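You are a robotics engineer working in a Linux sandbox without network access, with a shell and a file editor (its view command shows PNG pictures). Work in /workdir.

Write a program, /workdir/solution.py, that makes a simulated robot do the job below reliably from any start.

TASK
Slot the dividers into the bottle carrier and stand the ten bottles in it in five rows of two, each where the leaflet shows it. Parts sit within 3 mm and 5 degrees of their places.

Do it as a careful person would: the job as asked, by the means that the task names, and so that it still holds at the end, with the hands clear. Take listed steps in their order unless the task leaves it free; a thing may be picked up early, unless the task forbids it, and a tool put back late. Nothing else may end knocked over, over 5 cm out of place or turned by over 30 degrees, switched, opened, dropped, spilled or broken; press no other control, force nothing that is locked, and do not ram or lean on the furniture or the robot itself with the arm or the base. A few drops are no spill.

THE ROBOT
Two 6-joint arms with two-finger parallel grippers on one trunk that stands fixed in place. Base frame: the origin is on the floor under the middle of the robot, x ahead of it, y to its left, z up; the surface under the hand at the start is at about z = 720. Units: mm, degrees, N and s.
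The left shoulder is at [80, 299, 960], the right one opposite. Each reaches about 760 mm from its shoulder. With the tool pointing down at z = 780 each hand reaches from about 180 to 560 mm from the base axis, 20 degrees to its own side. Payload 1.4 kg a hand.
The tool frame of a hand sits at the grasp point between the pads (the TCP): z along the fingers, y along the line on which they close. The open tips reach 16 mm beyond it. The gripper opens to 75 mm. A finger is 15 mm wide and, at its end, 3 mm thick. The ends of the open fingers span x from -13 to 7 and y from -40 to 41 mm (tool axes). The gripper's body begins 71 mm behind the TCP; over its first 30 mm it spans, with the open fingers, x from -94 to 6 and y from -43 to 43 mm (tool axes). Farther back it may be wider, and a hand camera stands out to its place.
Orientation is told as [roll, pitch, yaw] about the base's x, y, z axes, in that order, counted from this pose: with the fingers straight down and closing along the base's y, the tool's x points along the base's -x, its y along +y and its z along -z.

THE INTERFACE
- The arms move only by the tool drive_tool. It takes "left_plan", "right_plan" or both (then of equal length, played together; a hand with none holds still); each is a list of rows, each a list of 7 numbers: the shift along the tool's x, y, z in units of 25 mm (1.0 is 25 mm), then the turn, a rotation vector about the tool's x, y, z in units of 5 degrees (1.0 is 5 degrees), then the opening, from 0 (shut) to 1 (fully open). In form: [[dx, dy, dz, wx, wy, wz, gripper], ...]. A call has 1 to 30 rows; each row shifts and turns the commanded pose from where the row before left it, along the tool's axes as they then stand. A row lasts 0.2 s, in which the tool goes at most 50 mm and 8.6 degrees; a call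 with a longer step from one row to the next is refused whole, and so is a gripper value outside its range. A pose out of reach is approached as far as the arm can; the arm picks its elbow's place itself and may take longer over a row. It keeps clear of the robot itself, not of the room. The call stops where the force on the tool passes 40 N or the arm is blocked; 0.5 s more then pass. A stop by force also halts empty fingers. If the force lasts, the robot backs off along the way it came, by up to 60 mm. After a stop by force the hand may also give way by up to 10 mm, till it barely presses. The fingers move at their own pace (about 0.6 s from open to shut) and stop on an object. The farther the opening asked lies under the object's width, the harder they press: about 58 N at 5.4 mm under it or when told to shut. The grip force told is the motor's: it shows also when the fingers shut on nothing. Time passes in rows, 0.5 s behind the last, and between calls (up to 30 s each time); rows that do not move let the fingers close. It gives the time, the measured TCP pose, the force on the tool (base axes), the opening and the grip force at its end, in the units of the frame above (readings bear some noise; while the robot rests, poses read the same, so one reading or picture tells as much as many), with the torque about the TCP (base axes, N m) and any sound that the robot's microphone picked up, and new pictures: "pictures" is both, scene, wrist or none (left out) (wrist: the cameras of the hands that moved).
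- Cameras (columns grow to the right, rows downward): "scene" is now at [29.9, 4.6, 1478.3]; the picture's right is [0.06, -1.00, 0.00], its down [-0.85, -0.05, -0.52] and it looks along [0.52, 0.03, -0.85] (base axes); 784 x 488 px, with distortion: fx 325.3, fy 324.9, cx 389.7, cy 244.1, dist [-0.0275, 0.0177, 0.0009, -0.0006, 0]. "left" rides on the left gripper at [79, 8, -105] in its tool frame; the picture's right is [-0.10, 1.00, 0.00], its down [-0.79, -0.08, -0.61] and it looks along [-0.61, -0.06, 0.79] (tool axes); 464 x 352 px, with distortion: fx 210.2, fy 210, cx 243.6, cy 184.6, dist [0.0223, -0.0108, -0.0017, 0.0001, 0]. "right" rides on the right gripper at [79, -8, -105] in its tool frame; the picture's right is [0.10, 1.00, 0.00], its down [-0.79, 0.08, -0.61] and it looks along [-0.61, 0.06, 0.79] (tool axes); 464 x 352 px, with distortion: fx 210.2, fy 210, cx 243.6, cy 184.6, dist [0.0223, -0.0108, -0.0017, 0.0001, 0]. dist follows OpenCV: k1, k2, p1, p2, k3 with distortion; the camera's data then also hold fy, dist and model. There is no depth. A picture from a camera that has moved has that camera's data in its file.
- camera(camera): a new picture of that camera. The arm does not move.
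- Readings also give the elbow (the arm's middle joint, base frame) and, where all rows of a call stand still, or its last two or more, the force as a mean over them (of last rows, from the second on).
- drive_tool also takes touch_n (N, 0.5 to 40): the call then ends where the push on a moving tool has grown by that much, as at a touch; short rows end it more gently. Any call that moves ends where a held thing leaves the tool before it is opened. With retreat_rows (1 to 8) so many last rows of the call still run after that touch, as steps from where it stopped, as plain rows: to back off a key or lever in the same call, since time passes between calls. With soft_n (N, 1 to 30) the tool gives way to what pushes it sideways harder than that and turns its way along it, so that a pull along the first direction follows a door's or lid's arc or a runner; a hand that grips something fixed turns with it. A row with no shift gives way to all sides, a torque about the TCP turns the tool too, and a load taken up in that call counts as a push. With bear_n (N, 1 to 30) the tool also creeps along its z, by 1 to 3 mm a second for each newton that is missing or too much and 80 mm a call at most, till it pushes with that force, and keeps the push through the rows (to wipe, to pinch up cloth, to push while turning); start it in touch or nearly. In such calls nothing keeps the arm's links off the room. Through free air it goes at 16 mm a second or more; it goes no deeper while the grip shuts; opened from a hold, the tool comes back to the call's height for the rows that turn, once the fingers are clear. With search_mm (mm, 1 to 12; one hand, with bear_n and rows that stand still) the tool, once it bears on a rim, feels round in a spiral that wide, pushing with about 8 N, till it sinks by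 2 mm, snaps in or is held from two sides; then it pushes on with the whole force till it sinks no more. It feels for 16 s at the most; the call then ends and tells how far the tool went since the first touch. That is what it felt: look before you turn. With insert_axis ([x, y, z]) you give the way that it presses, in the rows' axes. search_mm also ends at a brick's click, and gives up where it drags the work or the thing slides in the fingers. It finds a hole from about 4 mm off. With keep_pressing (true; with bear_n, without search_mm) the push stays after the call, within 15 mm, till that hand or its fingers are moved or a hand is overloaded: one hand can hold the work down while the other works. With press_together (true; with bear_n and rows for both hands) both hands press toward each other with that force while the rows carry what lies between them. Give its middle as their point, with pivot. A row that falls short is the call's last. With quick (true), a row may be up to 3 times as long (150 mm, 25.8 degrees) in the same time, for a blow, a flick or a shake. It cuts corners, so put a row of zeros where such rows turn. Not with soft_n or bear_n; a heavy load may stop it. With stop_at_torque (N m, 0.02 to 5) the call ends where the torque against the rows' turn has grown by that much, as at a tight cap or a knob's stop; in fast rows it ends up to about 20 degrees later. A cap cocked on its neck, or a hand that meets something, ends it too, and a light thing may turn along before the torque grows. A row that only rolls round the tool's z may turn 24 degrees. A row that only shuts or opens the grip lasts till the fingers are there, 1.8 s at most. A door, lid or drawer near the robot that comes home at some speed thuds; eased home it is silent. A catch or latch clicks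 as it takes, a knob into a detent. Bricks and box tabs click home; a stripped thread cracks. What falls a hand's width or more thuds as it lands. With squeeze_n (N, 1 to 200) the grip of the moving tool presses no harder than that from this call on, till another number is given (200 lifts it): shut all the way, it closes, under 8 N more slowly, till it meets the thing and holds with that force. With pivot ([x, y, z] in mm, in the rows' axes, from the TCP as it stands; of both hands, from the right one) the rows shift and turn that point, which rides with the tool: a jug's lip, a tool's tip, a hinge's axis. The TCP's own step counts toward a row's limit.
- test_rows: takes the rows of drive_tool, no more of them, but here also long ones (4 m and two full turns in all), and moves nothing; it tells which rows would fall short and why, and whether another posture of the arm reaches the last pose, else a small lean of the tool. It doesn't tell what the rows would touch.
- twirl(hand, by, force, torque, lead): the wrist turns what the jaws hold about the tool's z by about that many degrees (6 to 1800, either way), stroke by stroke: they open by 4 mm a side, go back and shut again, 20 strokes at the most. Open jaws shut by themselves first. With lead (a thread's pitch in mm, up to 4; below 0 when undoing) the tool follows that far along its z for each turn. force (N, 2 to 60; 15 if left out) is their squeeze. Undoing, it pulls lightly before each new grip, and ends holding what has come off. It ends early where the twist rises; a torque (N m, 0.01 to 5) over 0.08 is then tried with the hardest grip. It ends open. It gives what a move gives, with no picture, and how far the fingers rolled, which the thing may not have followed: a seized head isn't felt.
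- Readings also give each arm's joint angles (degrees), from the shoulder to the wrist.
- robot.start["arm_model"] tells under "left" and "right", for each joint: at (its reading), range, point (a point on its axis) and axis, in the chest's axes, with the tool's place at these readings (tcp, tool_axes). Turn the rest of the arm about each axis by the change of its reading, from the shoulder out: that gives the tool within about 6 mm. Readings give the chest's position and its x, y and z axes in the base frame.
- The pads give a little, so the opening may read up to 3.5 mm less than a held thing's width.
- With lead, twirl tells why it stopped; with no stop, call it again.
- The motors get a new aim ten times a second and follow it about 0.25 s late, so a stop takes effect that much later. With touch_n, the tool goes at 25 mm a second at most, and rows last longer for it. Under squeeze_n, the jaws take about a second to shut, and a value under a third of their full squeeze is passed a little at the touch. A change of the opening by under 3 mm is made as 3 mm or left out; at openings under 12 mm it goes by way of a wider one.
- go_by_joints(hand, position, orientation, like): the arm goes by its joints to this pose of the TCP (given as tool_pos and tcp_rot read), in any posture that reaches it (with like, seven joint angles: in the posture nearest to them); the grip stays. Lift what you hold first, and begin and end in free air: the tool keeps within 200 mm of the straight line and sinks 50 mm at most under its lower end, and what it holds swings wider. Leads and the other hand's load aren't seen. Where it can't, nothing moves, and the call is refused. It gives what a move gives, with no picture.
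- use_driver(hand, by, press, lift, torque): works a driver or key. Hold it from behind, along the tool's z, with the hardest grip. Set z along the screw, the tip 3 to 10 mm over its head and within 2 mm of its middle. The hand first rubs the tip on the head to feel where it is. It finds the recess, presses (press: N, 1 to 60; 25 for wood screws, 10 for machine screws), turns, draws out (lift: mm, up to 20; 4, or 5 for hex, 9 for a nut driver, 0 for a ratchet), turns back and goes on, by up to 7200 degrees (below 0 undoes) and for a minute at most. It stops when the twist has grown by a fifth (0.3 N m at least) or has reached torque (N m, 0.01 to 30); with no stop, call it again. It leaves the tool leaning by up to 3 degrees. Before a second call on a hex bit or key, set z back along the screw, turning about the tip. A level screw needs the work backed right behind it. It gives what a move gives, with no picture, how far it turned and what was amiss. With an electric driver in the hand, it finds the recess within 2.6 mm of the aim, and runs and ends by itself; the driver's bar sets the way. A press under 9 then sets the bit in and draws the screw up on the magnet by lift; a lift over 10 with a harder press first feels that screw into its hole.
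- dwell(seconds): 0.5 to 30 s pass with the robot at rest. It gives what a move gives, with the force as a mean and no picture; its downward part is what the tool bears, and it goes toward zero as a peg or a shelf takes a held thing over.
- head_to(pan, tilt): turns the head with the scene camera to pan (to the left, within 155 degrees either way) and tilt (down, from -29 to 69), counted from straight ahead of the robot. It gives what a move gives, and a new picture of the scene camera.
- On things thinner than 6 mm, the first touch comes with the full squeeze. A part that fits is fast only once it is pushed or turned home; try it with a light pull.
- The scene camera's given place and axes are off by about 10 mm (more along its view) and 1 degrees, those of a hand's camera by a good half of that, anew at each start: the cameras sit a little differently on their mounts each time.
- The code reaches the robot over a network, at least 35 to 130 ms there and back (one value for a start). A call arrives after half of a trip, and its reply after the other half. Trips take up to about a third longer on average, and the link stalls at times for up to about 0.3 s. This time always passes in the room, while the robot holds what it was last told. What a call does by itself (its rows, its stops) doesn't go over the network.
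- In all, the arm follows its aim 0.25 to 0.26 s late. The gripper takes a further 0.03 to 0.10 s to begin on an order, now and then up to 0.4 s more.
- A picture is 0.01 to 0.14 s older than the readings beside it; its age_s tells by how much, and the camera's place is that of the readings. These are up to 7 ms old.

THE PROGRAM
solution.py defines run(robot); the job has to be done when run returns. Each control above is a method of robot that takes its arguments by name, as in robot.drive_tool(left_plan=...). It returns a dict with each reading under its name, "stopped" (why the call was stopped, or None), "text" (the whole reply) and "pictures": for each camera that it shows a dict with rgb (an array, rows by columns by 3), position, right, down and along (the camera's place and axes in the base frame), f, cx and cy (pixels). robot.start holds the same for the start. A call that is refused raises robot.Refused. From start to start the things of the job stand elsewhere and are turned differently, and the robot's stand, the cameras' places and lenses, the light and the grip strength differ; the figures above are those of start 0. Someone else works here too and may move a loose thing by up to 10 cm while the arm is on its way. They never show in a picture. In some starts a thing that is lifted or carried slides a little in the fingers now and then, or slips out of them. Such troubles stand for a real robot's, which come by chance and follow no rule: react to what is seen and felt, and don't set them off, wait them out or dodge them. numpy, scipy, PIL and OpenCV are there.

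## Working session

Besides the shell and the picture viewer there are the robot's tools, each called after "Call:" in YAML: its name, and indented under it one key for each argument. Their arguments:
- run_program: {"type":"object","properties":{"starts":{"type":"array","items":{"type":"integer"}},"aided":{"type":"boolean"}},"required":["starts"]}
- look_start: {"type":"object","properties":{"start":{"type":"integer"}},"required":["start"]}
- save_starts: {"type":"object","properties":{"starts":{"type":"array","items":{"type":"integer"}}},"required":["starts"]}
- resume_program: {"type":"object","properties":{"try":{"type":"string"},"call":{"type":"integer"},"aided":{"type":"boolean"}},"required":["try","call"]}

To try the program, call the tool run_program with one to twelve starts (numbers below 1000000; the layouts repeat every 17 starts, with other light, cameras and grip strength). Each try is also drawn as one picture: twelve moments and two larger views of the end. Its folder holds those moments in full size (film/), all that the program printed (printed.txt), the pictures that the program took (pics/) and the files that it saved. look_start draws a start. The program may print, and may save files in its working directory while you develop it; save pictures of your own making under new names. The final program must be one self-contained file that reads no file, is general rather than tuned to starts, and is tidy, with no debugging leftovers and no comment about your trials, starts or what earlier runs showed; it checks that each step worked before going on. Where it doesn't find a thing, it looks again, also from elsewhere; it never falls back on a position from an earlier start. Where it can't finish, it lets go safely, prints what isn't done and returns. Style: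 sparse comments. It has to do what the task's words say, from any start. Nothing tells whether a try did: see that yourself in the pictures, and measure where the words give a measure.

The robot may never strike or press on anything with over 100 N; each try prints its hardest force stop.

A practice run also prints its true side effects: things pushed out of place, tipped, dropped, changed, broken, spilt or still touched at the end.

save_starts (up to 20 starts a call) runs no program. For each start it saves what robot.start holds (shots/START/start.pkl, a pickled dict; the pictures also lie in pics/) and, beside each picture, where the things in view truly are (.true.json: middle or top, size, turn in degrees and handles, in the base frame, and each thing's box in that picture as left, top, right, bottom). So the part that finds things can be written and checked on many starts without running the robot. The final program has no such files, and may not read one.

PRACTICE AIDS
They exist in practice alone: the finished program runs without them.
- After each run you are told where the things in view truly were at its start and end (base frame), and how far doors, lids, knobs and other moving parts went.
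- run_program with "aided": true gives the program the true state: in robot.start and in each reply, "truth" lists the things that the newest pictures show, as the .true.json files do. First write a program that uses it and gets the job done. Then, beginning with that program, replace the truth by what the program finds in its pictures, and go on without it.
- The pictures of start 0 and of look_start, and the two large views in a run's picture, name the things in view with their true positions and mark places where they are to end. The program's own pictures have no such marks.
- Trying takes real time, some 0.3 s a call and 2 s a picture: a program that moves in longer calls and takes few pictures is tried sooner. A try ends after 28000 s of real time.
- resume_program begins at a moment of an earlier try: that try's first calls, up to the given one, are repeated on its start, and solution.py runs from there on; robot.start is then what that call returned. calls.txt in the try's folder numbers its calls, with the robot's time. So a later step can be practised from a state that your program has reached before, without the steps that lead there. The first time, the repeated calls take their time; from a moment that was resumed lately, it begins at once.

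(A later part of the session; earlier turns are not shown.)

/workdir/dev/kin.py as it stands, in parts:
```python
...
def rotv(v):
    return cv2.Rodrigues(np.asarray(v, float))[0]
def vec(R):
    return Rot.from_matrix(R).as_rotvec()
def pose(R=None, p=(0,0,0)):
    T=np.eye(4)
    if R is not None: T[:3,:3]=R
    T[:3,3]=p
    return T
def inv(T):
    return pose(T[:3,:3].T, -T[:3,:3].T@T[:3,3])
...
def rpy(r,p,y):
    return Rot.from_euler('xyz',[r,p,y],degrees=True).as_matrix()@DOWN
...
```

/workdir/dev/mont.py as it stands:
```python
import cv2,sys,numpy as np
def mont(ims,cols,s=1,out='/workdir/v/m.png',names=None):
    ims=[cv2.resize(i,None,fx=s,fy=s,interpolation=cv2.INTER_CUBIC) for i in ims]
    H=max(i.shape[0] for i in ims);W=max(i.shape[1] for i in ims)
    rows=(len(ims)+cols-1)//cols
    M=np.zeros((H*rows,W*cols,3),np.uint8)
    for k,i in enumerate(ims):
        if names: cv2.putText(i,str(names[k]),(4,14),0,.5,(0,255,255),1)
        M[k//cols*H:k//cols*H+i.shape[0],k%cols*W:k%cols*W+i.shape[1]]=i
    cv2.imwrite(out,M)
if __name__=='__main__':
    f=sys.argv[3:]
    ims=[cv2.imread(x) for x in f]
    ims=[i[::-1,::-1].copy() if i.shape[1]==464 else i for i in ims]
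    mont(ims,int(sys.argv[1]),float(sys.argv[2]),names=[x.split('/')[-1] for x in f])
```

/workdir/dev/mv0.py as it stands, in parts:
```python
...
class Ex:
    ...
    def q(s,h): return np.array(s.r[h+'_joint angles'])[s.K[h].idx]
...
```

View /workdir/v/m.png

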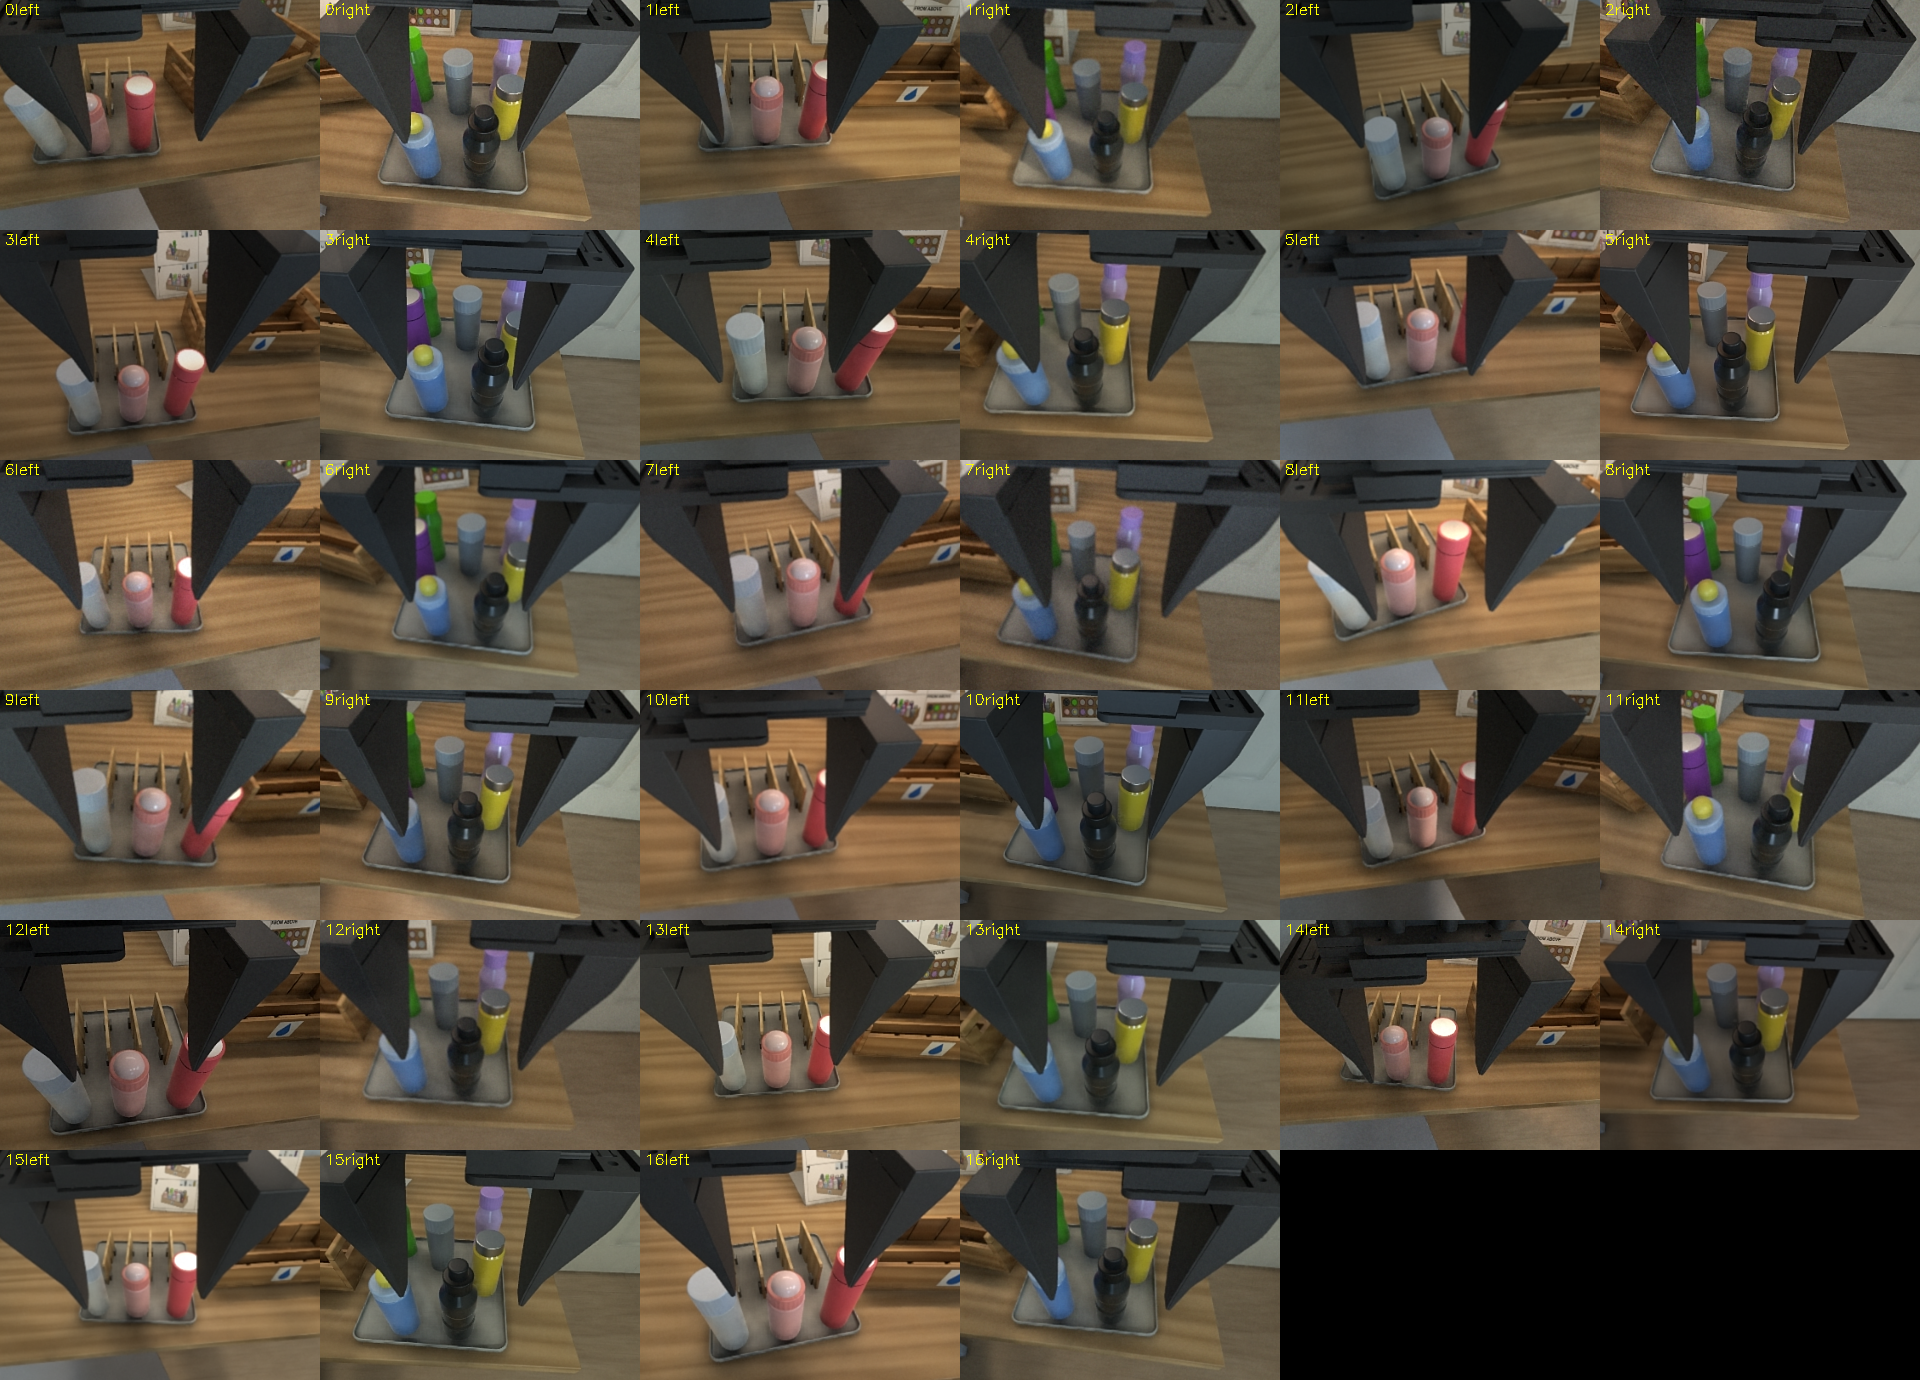

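Call:
run_program:
  starts: [13,6,14]
  aided: true

```text
start 13: the program ran to its end; ended at 183 s after 58 calls; force stops 0; side effects: none; picture: runs/004_start13/film.png
truly, at the start (base frame, mm): bottle carrier middle [528.0, 3.0, 771.0], turned -99.0 degrees; divider middle [571.0, 417.0, 760.0], turned -91.0 degrees; divider middle [570.0, 367.0, 760.0], turned -91.0 degrees; divider middle [569.0, 318.0, 760.0], turned -91.0 degrees; divider middle [568.0, 268.0, 760.0], turned -91.0 degrees; small black sports bottle middle [392.0, -358.0, 801.0], turned -1.0 degrees; small pink bottle middle [447.0, 345.0, 792.0], turned 36.0 degrees; small green bottle middle [566.0, -230.0, 798.0], turned 73.0 degrees; small blue bottle middle [393.0, -268.0, 793.0], turned 110.0 degrees; coral pocket flask middle [445.0, 259.0, 800.0], turned 147.0 degrees; small lilac bottle middle [563.0, -402.0, 798.0], turned -176.0 degrees; purple pocket flask middle [480.0, -228.0, 800.0], turned -139.0 degrees; small white bottle middle [449.0, 431.0, 799.0], turned -102.0 degrees; small yellow bottle middle [477.0, -400.0, 785.0], turned -65.0 degrees; small grey bottle middle [533.0, -315.0, 787.0], turned -28.0 degrees; small bottle tray middle [478.0, -314.0, 726.0], turned -91.0 degrees
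truly, at the end (base frame, mm): bottle carrier middle [528.0, 3.0, 771.0], turned -99.0 degrees; divider middle [571.0, 417.0, 760.0], turned -91.0 degrees; divider middle [570.0, 367.0, 760.0], turned -91.0 degrees; divider middle [569.0, 318.0, 760.0], turned -91.0 degrees; divider middle [568.0, 268.0, 760.0], turned -91.0 degrees; small black sports bottle middle [392.0, -358.0, 801.0], turned -1.0 degrees; small pink bottle middle [447.0, 345.0, 792.0], turned 36.0 degrees; small green bottle middle [566.0, -230.0, 798.0], turned 73.0 degrees; small blue bottle middle [393.0, -268.0, 793.0], turned 110.0 degrees; coral pocket flask middle [445.0, 259.0, 800.0], turned 147.0 degrees; small lilac bottle middle [563.0, -402.0, 798.0], turned -176.0 degrees; purple pocket flask middle [480.0, -228.0, 800.0], turned -139.0 degrees; small white bottle middle [449.0, 431.0, 799.0], turned -102.0 degrees; small yellow bottle middle [477.0, -400.0, 785.0], turned -65.0 degrees; small grey bottle middle [533.0, -315.0, 787.0], turned -28.0 degrees; divider tray middle [535.0, 343.0, 732.0], turned -91.0 degrees
orce': [1.02, 0.49, 0.16], 'right_mean force': [-4.25, 0.24, -1.53]}
rightb2 131.0 err [ 3.1  0.8 -8.6] dq [-0.26  1.58 -0.73 -0.5  -0.84 -1.11] F [5.4, 0.0, 0.9] w 75.0 None {'left_mean force': [1.23, 0.3, 0.26], 'right_mean force': [5.06, 0.46, 0.73]}
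rightb3 139.8 err [-1.6  1.6  6.8] dq [ 0.35 -1.35  0.7  -0.32  0.77  0.95] F [-3.6, 1.4, -0.5] w 75.0 None {'left_mean force': [0.89, 0.05, 0.34], 'right_mean force': [-3.3, 1.69, -0.79]}
rightb4 143.6 err [0.7 0.7 0.5] dq [ 0.75  0.61 -0.98  0.93  0.91 -0.53] F [2.9, -0.9, 0.7] w 75.0 None {'left_mean force': [0.93, 0.39, 0.16], 'right_mean force': [2.06, -0.98, 0.89]}
rightb5 147.2 err [-0.2 -0.7  1.2] dq [-0.34  0.72 -1.25  1.53 -0.65 -1.07] F [2.7, -0.1, 1.1] w 75.0 None {'left_mean force': [0.94, 0.75, -0.29], 'right_mean force': [1.81, -0.76, 0.54]}
rightb6 151.2 err [-4.6 -1.3 -1.9] dq [-0.29 -0.83  1.1  -0.46 -0.95 -0.78] F [-2.0, -2.7, -0.4] w 75.0 None {'left_mean force': [0.79, 0.39, -0.09], 'right_mean force': [-1.9, -2.35, -0.61]}
rightb7 154.7 err [-2.7  1.1 -0.2] dq [ 0.52 -1.03  1.24 -0.71  0.5   1.02] F [-1.6, -0.5, -0.5] w 75.0 None {'left_mean force': [0.71, 0.48, -0.07], 'right_mean force': [-2.98, -0.77, -1.28]}
home 158.3 err [ 3.8 -2.7 -1.6] dq [ 0.07  0.8  -0.47 -0.63  0.4   0.76] F [2.1, -0.9, 0.8] w 75.0 None {'left_mean force': [0.91, 0.56, 0.11], 'right_mean force': [2.35, -0.99, 1.22]}
hand 162.7 err [-7.   4.8  1.8] dq [-0.32 -1.19  1.43  0.47 -0.8  -0.92] F [-2.6, 2.9, -1.9] w 75.0 None {'left_mean force': [-3.21, 2.11, -1.11], 'right_mean force': [2.57, -0.75, 1.15]}
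hand 167.1 err [ 1.6 -2.3 -2.2] dq [-0.21  0.77 -0.85  1.01  0.8   0.98] F [2.0, 1.1, 1.7] w 75.0 None {'left_mean force': [-2.22, 1.95, -0.66], 'right_mean force': [2.27, 0.88, 1.29]}
hand 171.3 err [-1.6 -3.1 -2. ] dq [ 0.36  1.61 -1.42  1.32 -0.5  -1.04] F [2.5, -1.9, 0.8] w 75.0 None {'left_mean force': [2.51, -1.57, 0.55], 'right_mean force': [2.42, 0.91, 1.41]}
hand 172.5 err [ 1.2 -2.2 -2.5] dq [-0.21  0.77 -0.75  1.01  0.8   0.88] F [2.4, 1.3, 1.4] w 75.0 None {'left_mean force': [2.69, -1.63, 0.54], 'right_mean force': [2.15, 0.61, 1.76]}
hand 181.6 err [-1.7  0.9  0.1] dq [-0.3  -0.98  1.01 -0.83 -0.6   1.01] F [-2.6, 2.1, -1.0] w 0.0 None {'left_mean force': [-1.84, 2.13, -1.25], 'right_mean force': [2.32, 0.92, 1.75]}
hand 182.8 err [ 0.6 -2.1 -3.1] dq [-0.11  0.67 -0.55  0.91  0.7   0.88] F [2.3, 0.9, 1.6] w 75.0 None {'left_mean force': [-2.12, 2.33, -1.43], 'right_mean force': [2.27, 0.47, 1.22]}

start 6: the program ran to its end; ended at 167 s after 50 calls; force stops 0; side effects: none; picture: runs/004_start6/film.png
truly, at the start (base frame, mm): bottle carrier middle [574.0, -21.0, 771.0], turned -104.0 degrees; divider middle [573.0, 401.0, 760.0], turned -100.0 degrees; divider middle [564.0, 352.0, 760.0], turned -100.0 degrees; divider middle [556.0, 302.0, 760.0], turned -100.0 degrees; divider middle [548.0, 253.0, 760.0], turned -100.0 degrees; small black sports bottle middle [391.0, -396.0, 801.0], turned -2.0 degrees; small pink bottle middle [439.0, 347.0, 792.0], turned 27.0 degrees; small green bottle middle [566.0, -269.0, 798.0], turned 72.0 degrees; small blue bottle middle [393.0, -306.0, 793.0], turned 109.0 degrees; coral pocket flask middle [425.0, 263.0, 800.0], turned 138.0 degrees; small lilac bottle middle [562.0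, -441.0, 798.0], turned -177.0 degrees; purple pocket flask middle [480.0, -267.0, 800.0], turned -140.0 degrees; small white bottle middle [453.0, 432.0, 799.0], turned -111.0 degrees; small yellow bottle middle [476.0, -439.0, 785.0], turned -66.0 degrees; small grey bottle middle [533.0, -354.0, 787.0], turned -29.0 degrees; small bottle tray middle [478.0, -353.0, 726.0], turned -92.0 degrees
truly, at the end (base frame, mm): bottle carrier middle [574.0, -21.0, 771.0], turned -104.0 degrees; divider middle [573.0, 401.0, 760.0], turned -100.0 degrees; divider middle [564.0, 352.0, 760.0], turned -100.0 degrees; divider middle [556.0, 302.0, 760.0], turned -100.0 degrees; divider middle [548.0, 253.0, 760.0], turned -100.0 degrees; small black sports bottle middle [391.0, -396.0, 801.0], turned -2.0 degrees; small pink bottle middle [439.0, 347.0, 792.0], turned 27.0 degrees; small green bottle middle [566.0, -269.0, 798.0], turned 72.0 degrees; small blue bottle middle [393.0, -306.0, 793.0], turned 109.0 degrees; coral pocket flask middle [425.0, 263.0, 800.0], turned 138.0 degrees; small lilac bottle middle [562.0, -441.0, 798.0], turned -177.0 degrees; purple pocket flask middle [480.0, -267.0, 800.0], turned -140.0 degrees; small white bottle middle [453.0, 432.0, 799.0], turned -111.0 degrees; small yellow bottle middle [476.0, -439.0, 785.0], turned -66.0 degrees; small grey bottle middle [533.0, -354.0, 787.0], turned -29.0 degrees; divider tray middle [526.0, 333.0, 732.0], turned -100.0 degrees
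': [1.14, 0.68, 0.2], 'right_mean force': [-4.89, 0.07, -1.38]}
rightb2 114.8 err [  3.4   0.5 -10.4] dq [-0.25  1.88 -0.72 -0.51 -0.83 -0.7 ] F [3.9, 0.5, 0.6] w 75.0 None {'left_mean force': [1.4, 0.63, -0.19], 'right_mean force': [3.74, 0.13, 0.39]}
rightb3 123.6 err [-0.5  1.   6.3] dq [ 0.57 -1.27  0.75 -0.46  1.18  0.77] F [-5.1, 1.7, -1.5] w 75.0 None {'left_mean force': [0.77, 0.51, 0.35], 'right_mean force': [-4.76, 1.97, -1.71]}
rightb4 127.4 err [ 0.4 -1.9 -1. ] dq [ 0.36  1.25 -1.25  1.26  1.02 -1.13] F [2.9, -1.1, 0.2] w 75.0 None {'left_mean force': [0.89, 0.27, -0.05], 'right_mean force': [2.46, -1.3, 1.18]}
rightb5 131.0 err [ 0.1 -0.3 -0.4] dq [-0.41  0.88 -0.95  1.05 -0.83 -0.95] F [2.5, -1.2, 1.0] w 75.0 None {'left_mean force': [1.01, 0.52, 0.33], 'right_mean force': [1.56, -1.17, 0.71]}
rightb6 135.0 err [-2.9 -1.4 -3.2] dq [-0.45 -0.84  1.59 -1.52 -1.04 -1.05] F [-0.6, -1.7, -0.8] w 75.0 None {'left_mean force': [1.12, 0.63, 0.25], 'right_mean force': [-1.81, -2.39, -0.71]}
rightb7 138.5 err [-0.7 -1.3  0. ] dq [ 0.26 -1.    1.09 -0.89  1.    0.65] F [-2.8, -0.5, -1.4] w 75.0 None {'left_mean force': [1.22, 0.33, 0.24], 'right_mean force': [-3.21, -0.79, -1.54]}
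home 142.1 err [ 4.4 -3.   1.2] dq [ 0.36  0.63 -0.83 -0.4   0.7   0.85] F [0.9, -1.1, 1.8] w 75.0 None {'left_mean force': [0.61, 0.32, 0.26], 'right_mean force': [2.31, -1.1, 1.31]}
hand 146.5 err [-5.8  6.3  2.1] dq [-0.5  -1.05  1.25  0.7  -0.69 -1.1 ] F [-3.0, 2.3, -1.4] w 75.0 None {'left_mean force': [-3.04, 2.06, -1.38], 'right_mean force': [2.34, -1.01, 1.38]}
hand 150.9 err [ 3.7 -3.4 -4.8] dq [-0.33  1.01 -0.53  0.69  1.25  0.86] F [2.8, 0.1, 1.9] w 75.0 None {'left_mean force': [-2.53, 2.25, -0.83], 'right_mean force': [2.75, 0.68, 1.93]}
hand 155.2 err [-2.  -2.9 -2.9] dq [ 0.38  1.37 -0.84  0.78 -0.49 -0.92] F [1.9, -1.8, 0.8] w 75.0 None {'left_mean force': [2.74, -2.01, 0.77], 'right_mean force': [2.31, 0.48, 1.13]}
hand 156.3 err [ 3.2 -3.1 -4.9] dq [-0.23  1.01 -0.43  0.69  1.05  0.66] F [2.2, 0.8, 0.2] w 75.0 None {'left_mean force': [2.86, -1.71, 0.48], 'right_mean force': [2.15, 0.96, 1.31]}
hand 165.4 err [-1.5  3.9  0.4] dq [-0.78 -1.05  1.24 -0.59 -0.7   0.62] F [-2.4, 2.9, -2.3] w 0.0 None {'left_mean force': [-2.49, 2.57, -1.45], 'right_mean force': [2.07, 0.67, 1.48]}
hand 166.6 err [ 2.4 -2.8 -5.4] dq [-0.23  0.91 -0.33  0.69  1.05  0.66] F [1.7, 1.4, 1.3] w 75.0 None {'left_mean force': [-2.36, 2.41, -1.15], 'right_mean force': [2.19, 0.78, 0.76]}

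start 14: the program ran to its end; ended at 181 s after 57 calls; force stops 0; side effects: none; picture: runs/004_start14/film.png
truly, at the start (base frame, mm): bottle carrier middle [533.0, -4.0, 771.0], turned -92.0 degrees; divider middle [560.0, 393.0, 760.0], turned -100.0 degrees; divider middle [550.0, 344.0, 760.0], turned -100.0 degrees; divider middle [541.0, 295.0, 760.0], turned -100.0 degrees; divider middle [532.0, 246.0, 760.0], turned -100.0 degrees; small black sports bottle middle [387.0, -364.0, 801.0], turned 0.0 degrees; small pink bottle middle [425.0, 342.0, 792.0], turned 27.0 degrees; small green bottle middle [559.0, -233.0, 798.0], turned 74.0 degrees; small blue bottle middle [387.0, -274.0, 793.0], turned 111.0 degrees; coral pocket flask middle [409.0, 257.0, 800.0], turned 138.0 degrees; small lilac bottle middle [559.0, -405.0, 798.0], turned -175.0 degrees; purple pocket flask middle [473.0, -233.0, 800.0], turned -138.0 degrees; small white bottle middle [441.0, 426.0, 799.0], turned -111.0 degrees; small yellow bottle middle [473.0, -405.0, 785.0], turned -64.0 degrees; small grey bottle middle [528.0, -319.0, 787.0], turned -27.0 degrees; small bottle tray middle [473.0, -319.0, 726.0], turned -90.0 degrees
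truly, at the end (base frame, mm): bottle carrier middle [533.0, -4.0, 771.0], turned -92.0 degrees; divider middle [560.0, 393.0, 760.0], turned -100.0 degrees; divider middle [550.0, 344.0, 760.0], turned -100.0 degrees; divider middle [541.0, 295.0, 760.0], turned -100.0 degrees; divider middle [532.0, 246.0, 760.0], turned -100.0 degrees; small black sports bottle middle [387.0, -364.0, 801.0], turned 0.0 degrees; small pink bottle middle [425.0, 342.0, 792.0], turned 27.0 degrees; small green bottle middle [559.0, -233.0, 798.0], turned 74.0 degrees; small blue bottle middle [387.0, -274.0, 793.0], turned 111.0 degrees; coral pocket flask middle [409.0, 257.0, 800.0], turned 138.0 degrees; small lilac bottle middle [559.0, -405.0, 798.0], turned -175.0 degrees; purple pocket flask middle [473.0, -233.0, 800.0], turned -138.0 degrees; small white bottle middle [441.0, 426.0, 799.0], turned -111.0 degrees; small yellow bottle middle [473.0, -405.0, 785.0], turned -64.0 degrees; small grey bottle middle [528.0, -319.0, 787.0], turned -27.0 degrees; divider tray middle [512.0, 326.0, 732.0], turned -100.0 degrees
force': [1.63, 0.86, 0.47], 'right_mean force': [-4.6, 0.1, -1.45]}
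rightb2 128.7 err [  2.7  -2.  -12.1] dq [-0.55  1.97 -0.56 -0.47 -0.84 -1.  ] F [5.9, 0.8, 0.6] w 74.9 None {'left_mean force': [1.11, 0.75, 0.16], 'right_mean force': [5.39, 0.53, 0.7]}
rightb3 137.6 err [0.4 0.7 5.9] dq [ 0.45 -1.    0.38 -0.25  1.08  0.66] F [-4.6, 2.3, -2.0] w 74.9 None {'left_mean force': [1.08, 0.67, 0.15], 'right_mean force': [-5.08, 2.23, -1.25]}
rightb4 141.4 err [ 2.1  0.7 -2.9] dq [ 0.84  1.71 -1.46  1.22  1.01 -0.44] F [3.6, -1.2, -0.1] w 74.9 None {'left_mean force': [1.14, 0.25, 0.36], 'right_mean force': [2.66, -0.94, 0.8]}
rightb5 145.1 err [ 0.  -1.1 -1.7] dq [-0.32  1.21 -1.07  1.24 -0.34 -0.55] F [2.8, -0.5, 0.3] w 74.9 None {'left_mean force': [1.2, 0.46, 0.04], 'right_mean force': [2.04, -1.52, 0.17]}
rightb6 149.1 err [-2.7 -0.5 -1.6] dq [-0.24 -0.69  0.96 -0.63 -0.73 -0.43] F [-2.4, -2.0, -1.1] w 74.9 None {'left_mean force': [0.99, 0.84, 0.47], 'right_mean force': [-1.66, -2.18, -0.93]}
rightb7 152.6 err [ 0.4  0.5 -0.4] dq [ 0.36 -0.61  0.66 -0.75  0.7   0.66] F [-2.8, -0.7, -2.5] w 74.9 None {'left_mean force': [1.32, 0.34, 0.46], 'right_mean force': [-3.44, -0.27, -1.3]}
home 156.2 err [ 4.8 -3.8  1.6] dq [ 0.24  1.01 -1.46  0.06  0.6   0.44] F [3.1, 0.2, 1.0] w 74.9 None {'left_mean force': [1.15, 0.49, 0.31], 'right_mean force': [2.4, -1.01, 0.94]}
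hand 160.7 err [-10.3   5.7   3.3] dq [ 0.21 -2.07  2.35  0.33 -0.3  -0.6 ] F [-2.4, 1.6, -1.6] w 74.9 None {'left_mean force': [-3.25, 1.92, -1.15], 'right_mean force': [2.13, -0.78, 0.93]}
hand 165.1 err [ 4.7 -3.8 -2.9] dq [-0.53  1.59 -1.75  2.03  1.04  0.37] F [2.3, 0.3, 1.6] w 74.9 None {'left_mean force': [-3.11, 2.22, -1.14], 'right_mean force': [2.69, 0.69, 1.41]}
hand 169.3 err [-1.7 -0.6 -3.4] dq [ 0.07  0.93 -0.23  0.3  -0.29 -1.44] F [3.1, -0.9, 0.3] w 74.9 None {'left_mean force': [2.53, -1.39, 1.03], 'right_mean force': [2.23, 0.66, 1.23]}
hand 170.7 err [ 4.5 -3.4 -3. ] dq [-0.43  1.49 -1.65  1.93  1.04  0.27] F [2.4, -0.4, 0.8] w 74.9 None {'left_mean force': [2.45, -1.74, 0.53], 'right_mean force': [2.33, 0.59, 1.43]}
hand 179.8 err [-1.6  3.7  0. ] dq [-0.55 -1.27  1.54 -0.86 -0.2   0.94] F [-2.2, 1.3, -0.8] w 0.0 None {'left_mean force': [-2.12, 2.13, -1.37], 'right_mean force': [2.2, 0.98, 0.94]}
hand 181.1 err [ 3.6 -3.3 -3.5] dq [-0.43  1.49 -1.45  1.83  0.94  0.27] F [1.8, 1.0, 1.9] w 74.9 None {'left_mean force': [-1.86, 1.85, -1.07], 'right_mean force': [2.03, 0.52, 1.17]}
```

```bash
cd /workdir/dev; cat > vlog.py <<'E'
import pickle,sys,re
from mont import *
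L=pickle.load(open(f'/workdir/runs/{sys.argv[1]}/log.pkl','rb'))
ims=[];n=[]
for i,r in enumerate(L):
    for c,p in r['pictures'].items():
        nm=f"{i}:{r.get('tag')}:{c}"
        if re.search(sys.argv[2],nm):
            im=p['rgb'][:,:,::-1]
            ims.append((im[::-1,::-1] if c!='scene' else im).copy());n.append(nm)
mont(ims,int(sys.argv[3]),float(sys.argv[4]),names=n)
E
python3 vlog.py 004_start13 ':left\d+:left|hand:right' 4 1.05; cp ../v/m.png ../v/a.png;  python3 vlog.py 004_start13 'b\d+:' 4 1.05
```

```text
(no output)
```

View /workdir/v/a.png

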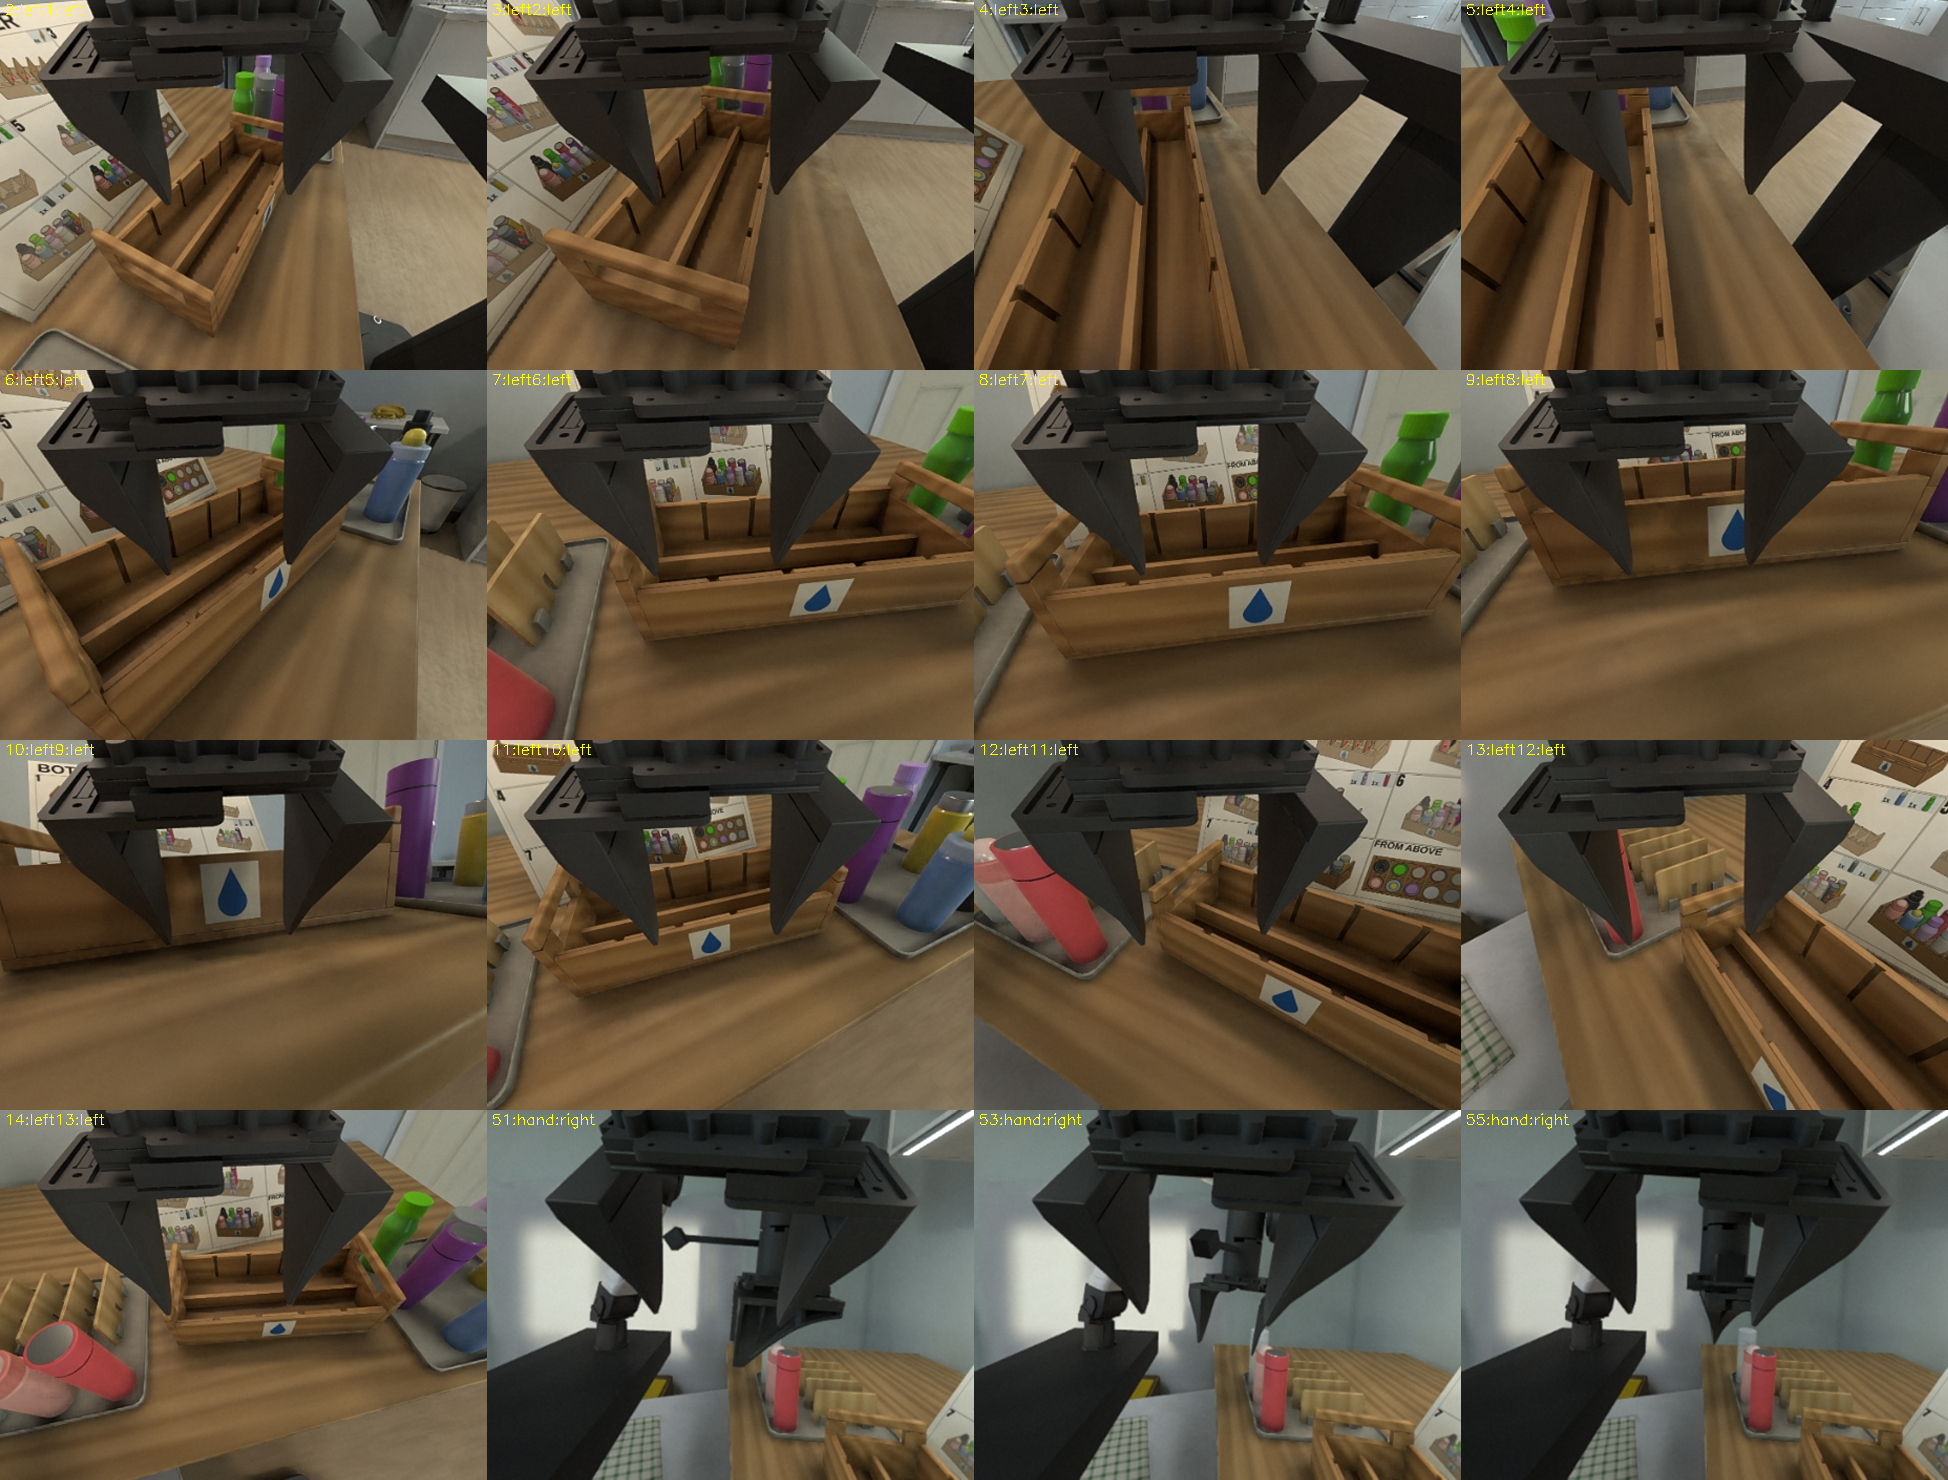

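View /workdir/v/m.png

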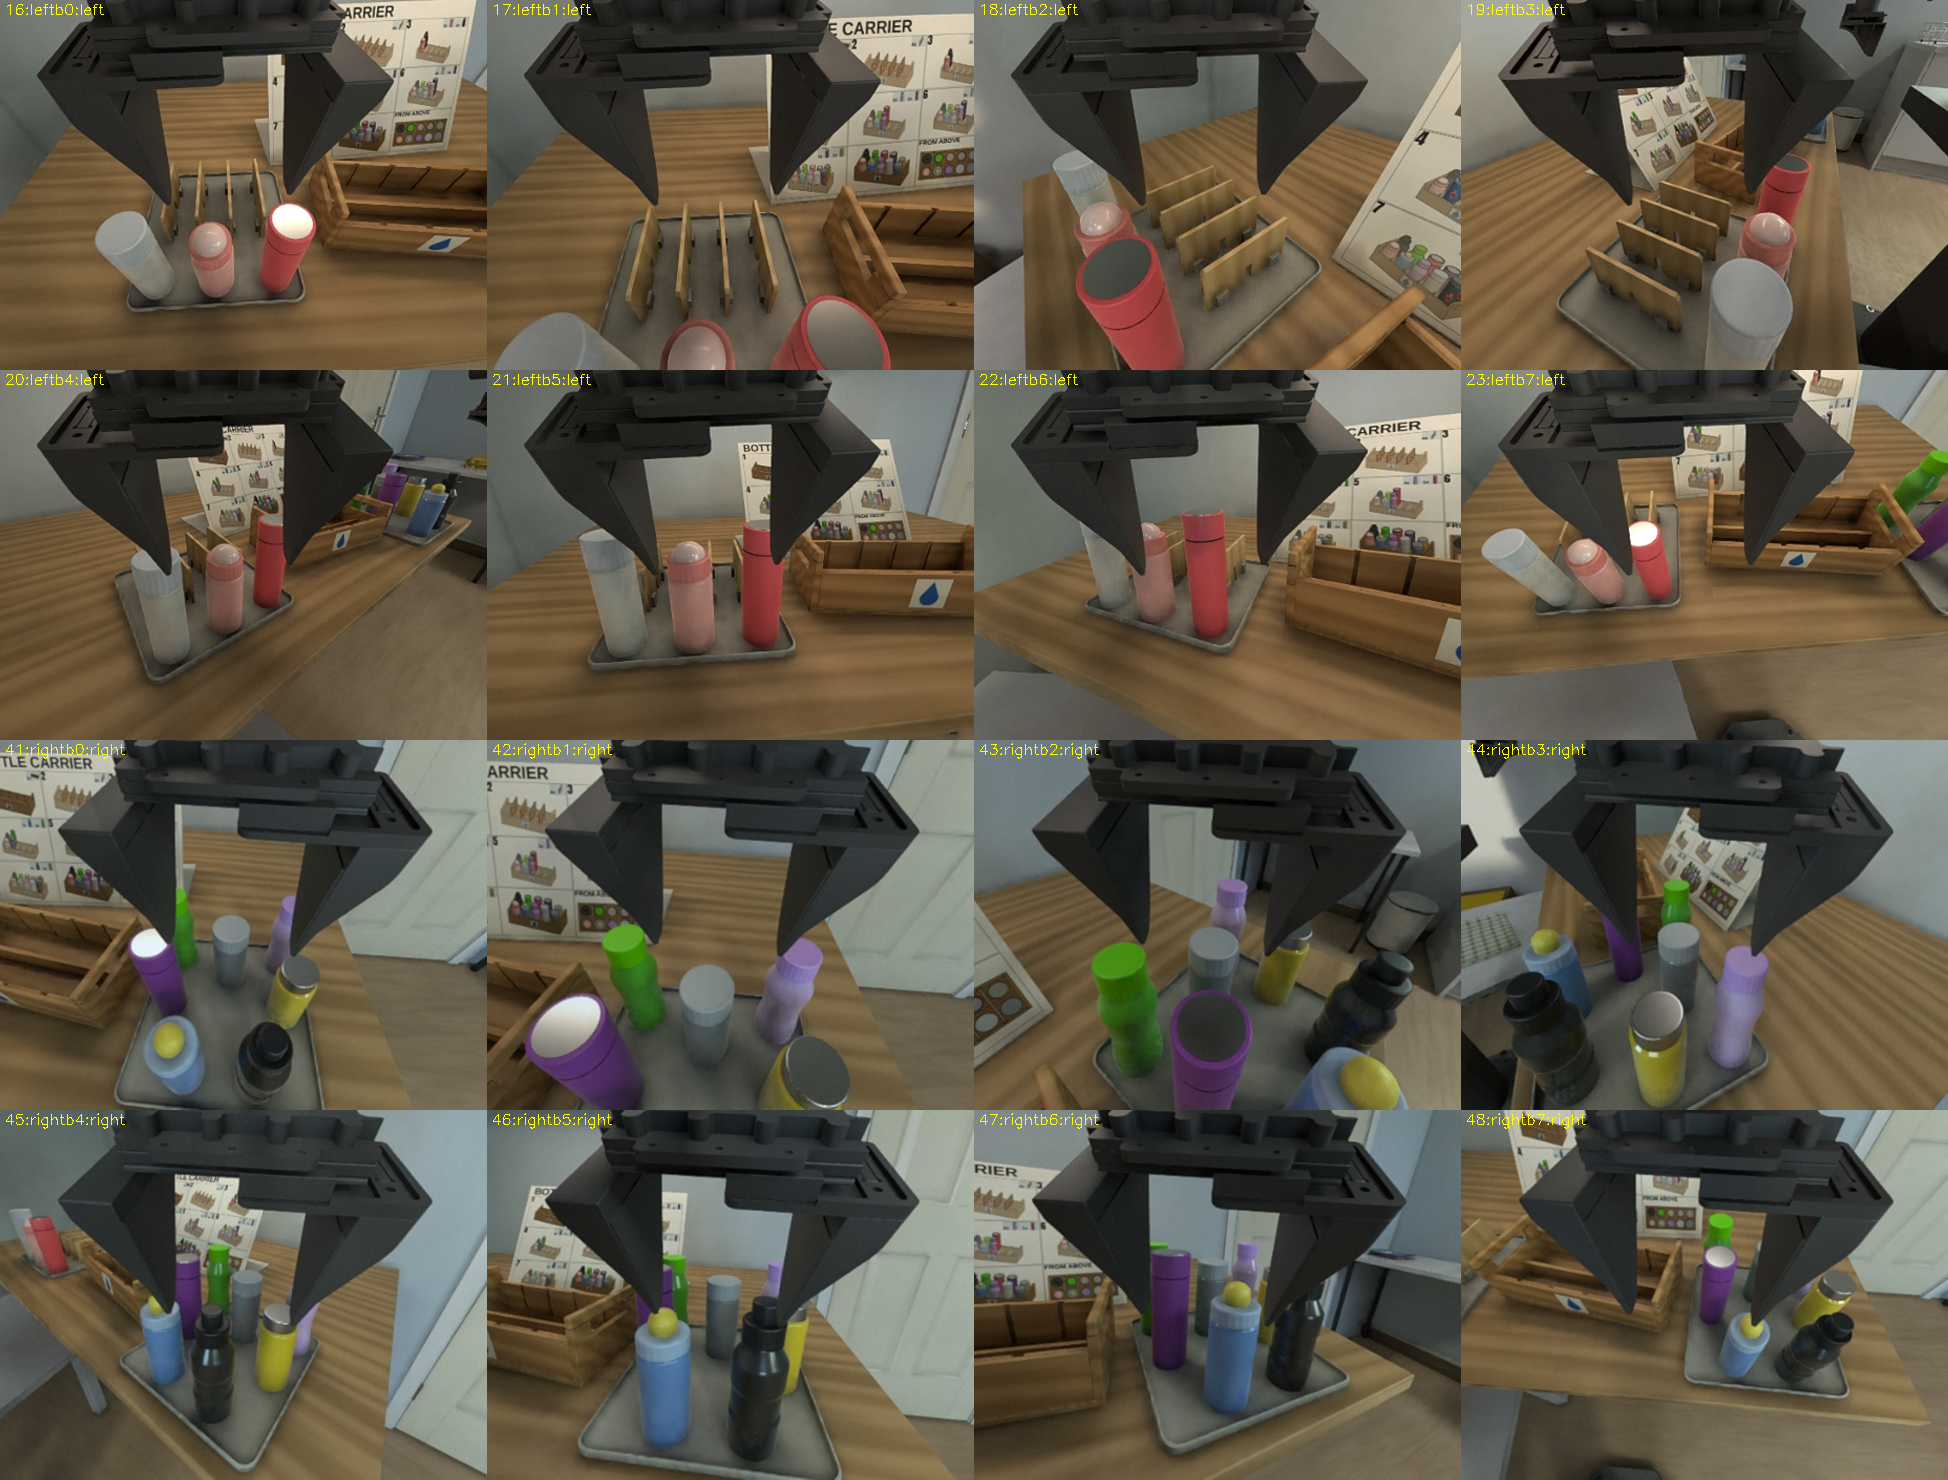

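```bash
cd /workdir/dev; cat > cam0.py <<'E'
from kin import *
import pickle
from mont import mont
np.set_printoptions(precision=2,suppress=True,linewidth=170)
def campose(p):
    R=np.array([p['right'],p['down'],p['along']]).T
    return pose(Rot.from_matrix(R).as_matrix(),p['position'])
def proj(p,T,X):
    X=(np.asarray(X,float)-T[:3,3])@T[:3,:3]
    z=np.maximum(X[...,2],1);x=X[...,0]/z;y=X[...,1]/z;r=np.minimum(x*x+y*y,3);k1,k2,p1,p2,_=p['dist']
    s=1+k1*r+k2*r*r
    return np.stack([p['f']*(x*s+2*p1*x*y+p2*(r+2*x*x))+p['cx'],p['fy']*(y*s+p1*(r+2*y*y)+2*p2*x*y)+p['cy']],-1)
def load(n): return pickle.load(open(f'/workdir/runs/{n}/log.pkl','rb'))
def boxedges(lo,hi):
    E=[]
    for a in range(3):
        b,c=(a+1)%3,(a+2)%3
        for u in(lo,hi):
            for v in(lo,hi):
                p=np.zeros(3);p[b]=u[b];p[c]=v[c];q=p.copy();p[a]=lo[a];q[a]=hi[a];E.append((p,q))
    return E
def ap(T,X): return np.asarray(X,float)@T[:3,:3].T+T[:3,3]
def drawseg(im,p,T,a,b,s=1,col=(0,255,0)):
    X=np.linspace(a,b,20); ok=ap(inv(T),X)[:,2]>20
    uv=(proj(p,T,X[ok])+.5)*s-.5
    if len(uv)>1: cv2.polylines(im,[np.int32(np.clip(uv,-5000,5000)*16)],False,col,1,cv2.LINE_AA,4)
def tpose(t): return pose(rotv([0,0,np.radians(t['yaw']+90)]),[*t['centre'][:2],t['foot_top_z'][0]])
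E
python3 - <<'E'
from cam0 import *
ims=[];n=[]
for run in('004_start13','004_start14'):
    L=load(run)
    for h in('left','right'):
        for r in L[:30:9]:
            if h in r['pictures']:
                X=inv(pose(rpy(*r[h+'_tcp_rot']),r[h+'_tool_pos']))@campose(r['pictures'][h]);print(h,X[:3,3],np.degrees(vec(X[:3,:3])))
    for r in L:
        if r.get('tag') in('left2','left13','leftb1','right10','rightb0','rightb3'):
            for c,p in r['pictures'].items():
                im=p['rgb'][:,:,::-1].copy()
                for t in L[0]['truth']:
                    s=np.array(t['size'])[[1,0,2]]
                    for a,b in boxedges(s*[-.5,-.5,0],s*[.5,.5,1]): drawseg(im,p,campose(p),ap(tpose(t),a),ap(tpose(t),b))
                ims.append(im[::-1,::-1].copy());n.append(r['tag'])
mont(ims,4,1,names=n)
for s in range(17):
    r=pickle.load(open(f'../shots/{s}/start.pkl','rb'))
    o=[]
    for h in('left','right'):
        p=r['pictures'][h];X=inv(pose(rpy(*r[h+'_tcp_rot']),r[h+'_tool_pos']))@campose(p);o+=[X[:3,3],np.degrees(vec(X[:3,:3])),p['cx'],p['cy']]
    print(s,*o,p['dist'][:2])
E
```

```text
left [  79.38    7.79 -105.21] [-28.41 -31.38  91.8 ]
left [  79.36    7.53 -105.33] [-28.4  -31.36  91.79]
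left [  79.33    7.65 -105.48] [-28.57 -31.35  91.78]
right [  78.99   -8.77 -104.27] [-30.54 -27.64  81.13]
right [  79.65   -8.53 -104.25] [-30.63 -27.74  81.15]
left [  79.74    8.01 -105.71] [-28.47 -31.35  91.76]
left [  79.      8.09 -105.22] [-28.44 -31.41  91.74]
left [  79.03    8.14 -105.09] [-28.45 -31.35  91.73]
right [  80.17   -8.24 -104.45] [-30.56 -27.69  81.06]
right [  80.25   -6.97 -104.95] [-30.55 -27.7   81.11]
0 [  79.3     8.03 -105.33] [-28.4  -31.41  91.82] 243.6 184.6 [  80.09   -8.05 -104.38] [-30.56 -27.71  81.24] 243.6 184.6 [ 0.02 -0.01]
1 [  79.16    8.08 -105.46] [-28.52 -31.4   91.82] 243.6 184.6 [  79.98   -7.55 -104.28] [-30.6 -27.7  81.1] 243.6 184.6 [ 0.02 -0.01]
2 [  79.61    7.47 -105.7 ] [-28.5  -31.38  91.74] 243.6 184.6 [  78.49   -8.51 -104.43] [-30.67 -27.78  81.1 ] 243.6 184.6 [ 0.02 -0.01]
3 [  79.36    8.04 -105.42] [-28.36 -31.42  91.75] 243.6 184.6 [  80.01   -8.06 -104.37] [-30.47 -27.78  81.11] 243.6 184.6 [ 0.02 -0.01]
4 [  78.95    7.55 -105.14] [-28.47 -31.4   91.74] 243.6 184.6 [  78.01   -7.34 -104.02] [-30.66 -27.74  81.07] 243.6 184.6 [ 0.02 -0.01]
5 [  79.3     7.64 -105.66] [-28.38 -31.45  91.72] 243.6 184.6 [  79.42   -8.63 -104.28] [-30.54 -27.85  81.1 ] 243.6 184.6 [ 0.02 -0.01]
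6 [  79.24    8.13 -105.19] [-28.42 -31.51  91.7 ] 243.6 184.6 [  79.79   -8.09 -104.25] [-30.56 -27.84  81.04] 243.6 184.6 [ 0.02 -0.01]
7 [  78.79    7.97 -105.39] [-28.5  -31.35  91.72] 243.6 184.6 [  79.33   -6.8  -104.43] [-30.6  -27.66  81.06] 243.6 184.6 [ 0.02 -0.01]
8 [  78.74    8.07 -105.8 ] [-28.43 -31.4   91.69] 243.6 184.6 [  78.99   -6.9  -104.23] [-30.59 -27.71  81.07] 243.6 184.6 [ 0.02 -0.01]
9 [  79.35    8.25 -105.64] [-28.32 -31.28  91.89] 243.6 184.6 [  80.32   -7.56 -104.47] [-30.45 -27.63  81.19] 243.6 184.6 [ 0.02 -0.01]
10 [  79.35    7.2  -105.52] [-28.45 -31.33  91.71] 243.6 184.6 [  78.49   -8.12 -104.33] [-30.52 -27.77  81.06] 243.6 184.6 [ 0.02 -0.01]
11 [  79.08    7.51 -105.08] [-28.4  -31.42  91.73] 243.6 184.6 [  78.63   -7.83 -104.22] [-30.58 -27.81  81.03] 243.6 184.6 [ 0.02 -0.01]
12 [  79.72    7.4  -105.42] [-28.49 -31.42  91.76] 243.6 184.6 [  78.2    -8.27 -104.21] [-30.67 -27.73  81.13] 243.6 184.6 [ 0.02 -0.01]
13 [  79.38    7.79 -105.21] [-28.41 -31.38  91.8 ] 243.6 184.6 [  78.99   -8.77 -104.27] [-30.54 -27.64  81.13] 243.6 184.6 [ 0.02 -0.01]
14 [  79.74    8.01 -105.71] [-28.47 -31.35  91.76] 243.6 184.6 [  80.17   -8.24 -104.45] [-30.56 -27.69  81.06] 243.6 184.6 [ 0.02 -0.01]
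15 [  79.05    7.65 -105.43] [-28.43 -31.22  91.77] 243.6 184.6 [  78.62   -6.83 -104.53] [-30.57 -27.71  81.02] 243.6 184.6 [ 0.02 -0.01]
16 [  78.7     7.68 -105.42] [-28.37 -31.44  91.79] 243.6 184.6 [  78.92   -6.97 -104.59] [-30.49 -27.79  81.09] 243.6 184.6 [ 0.02 -0.01]
```

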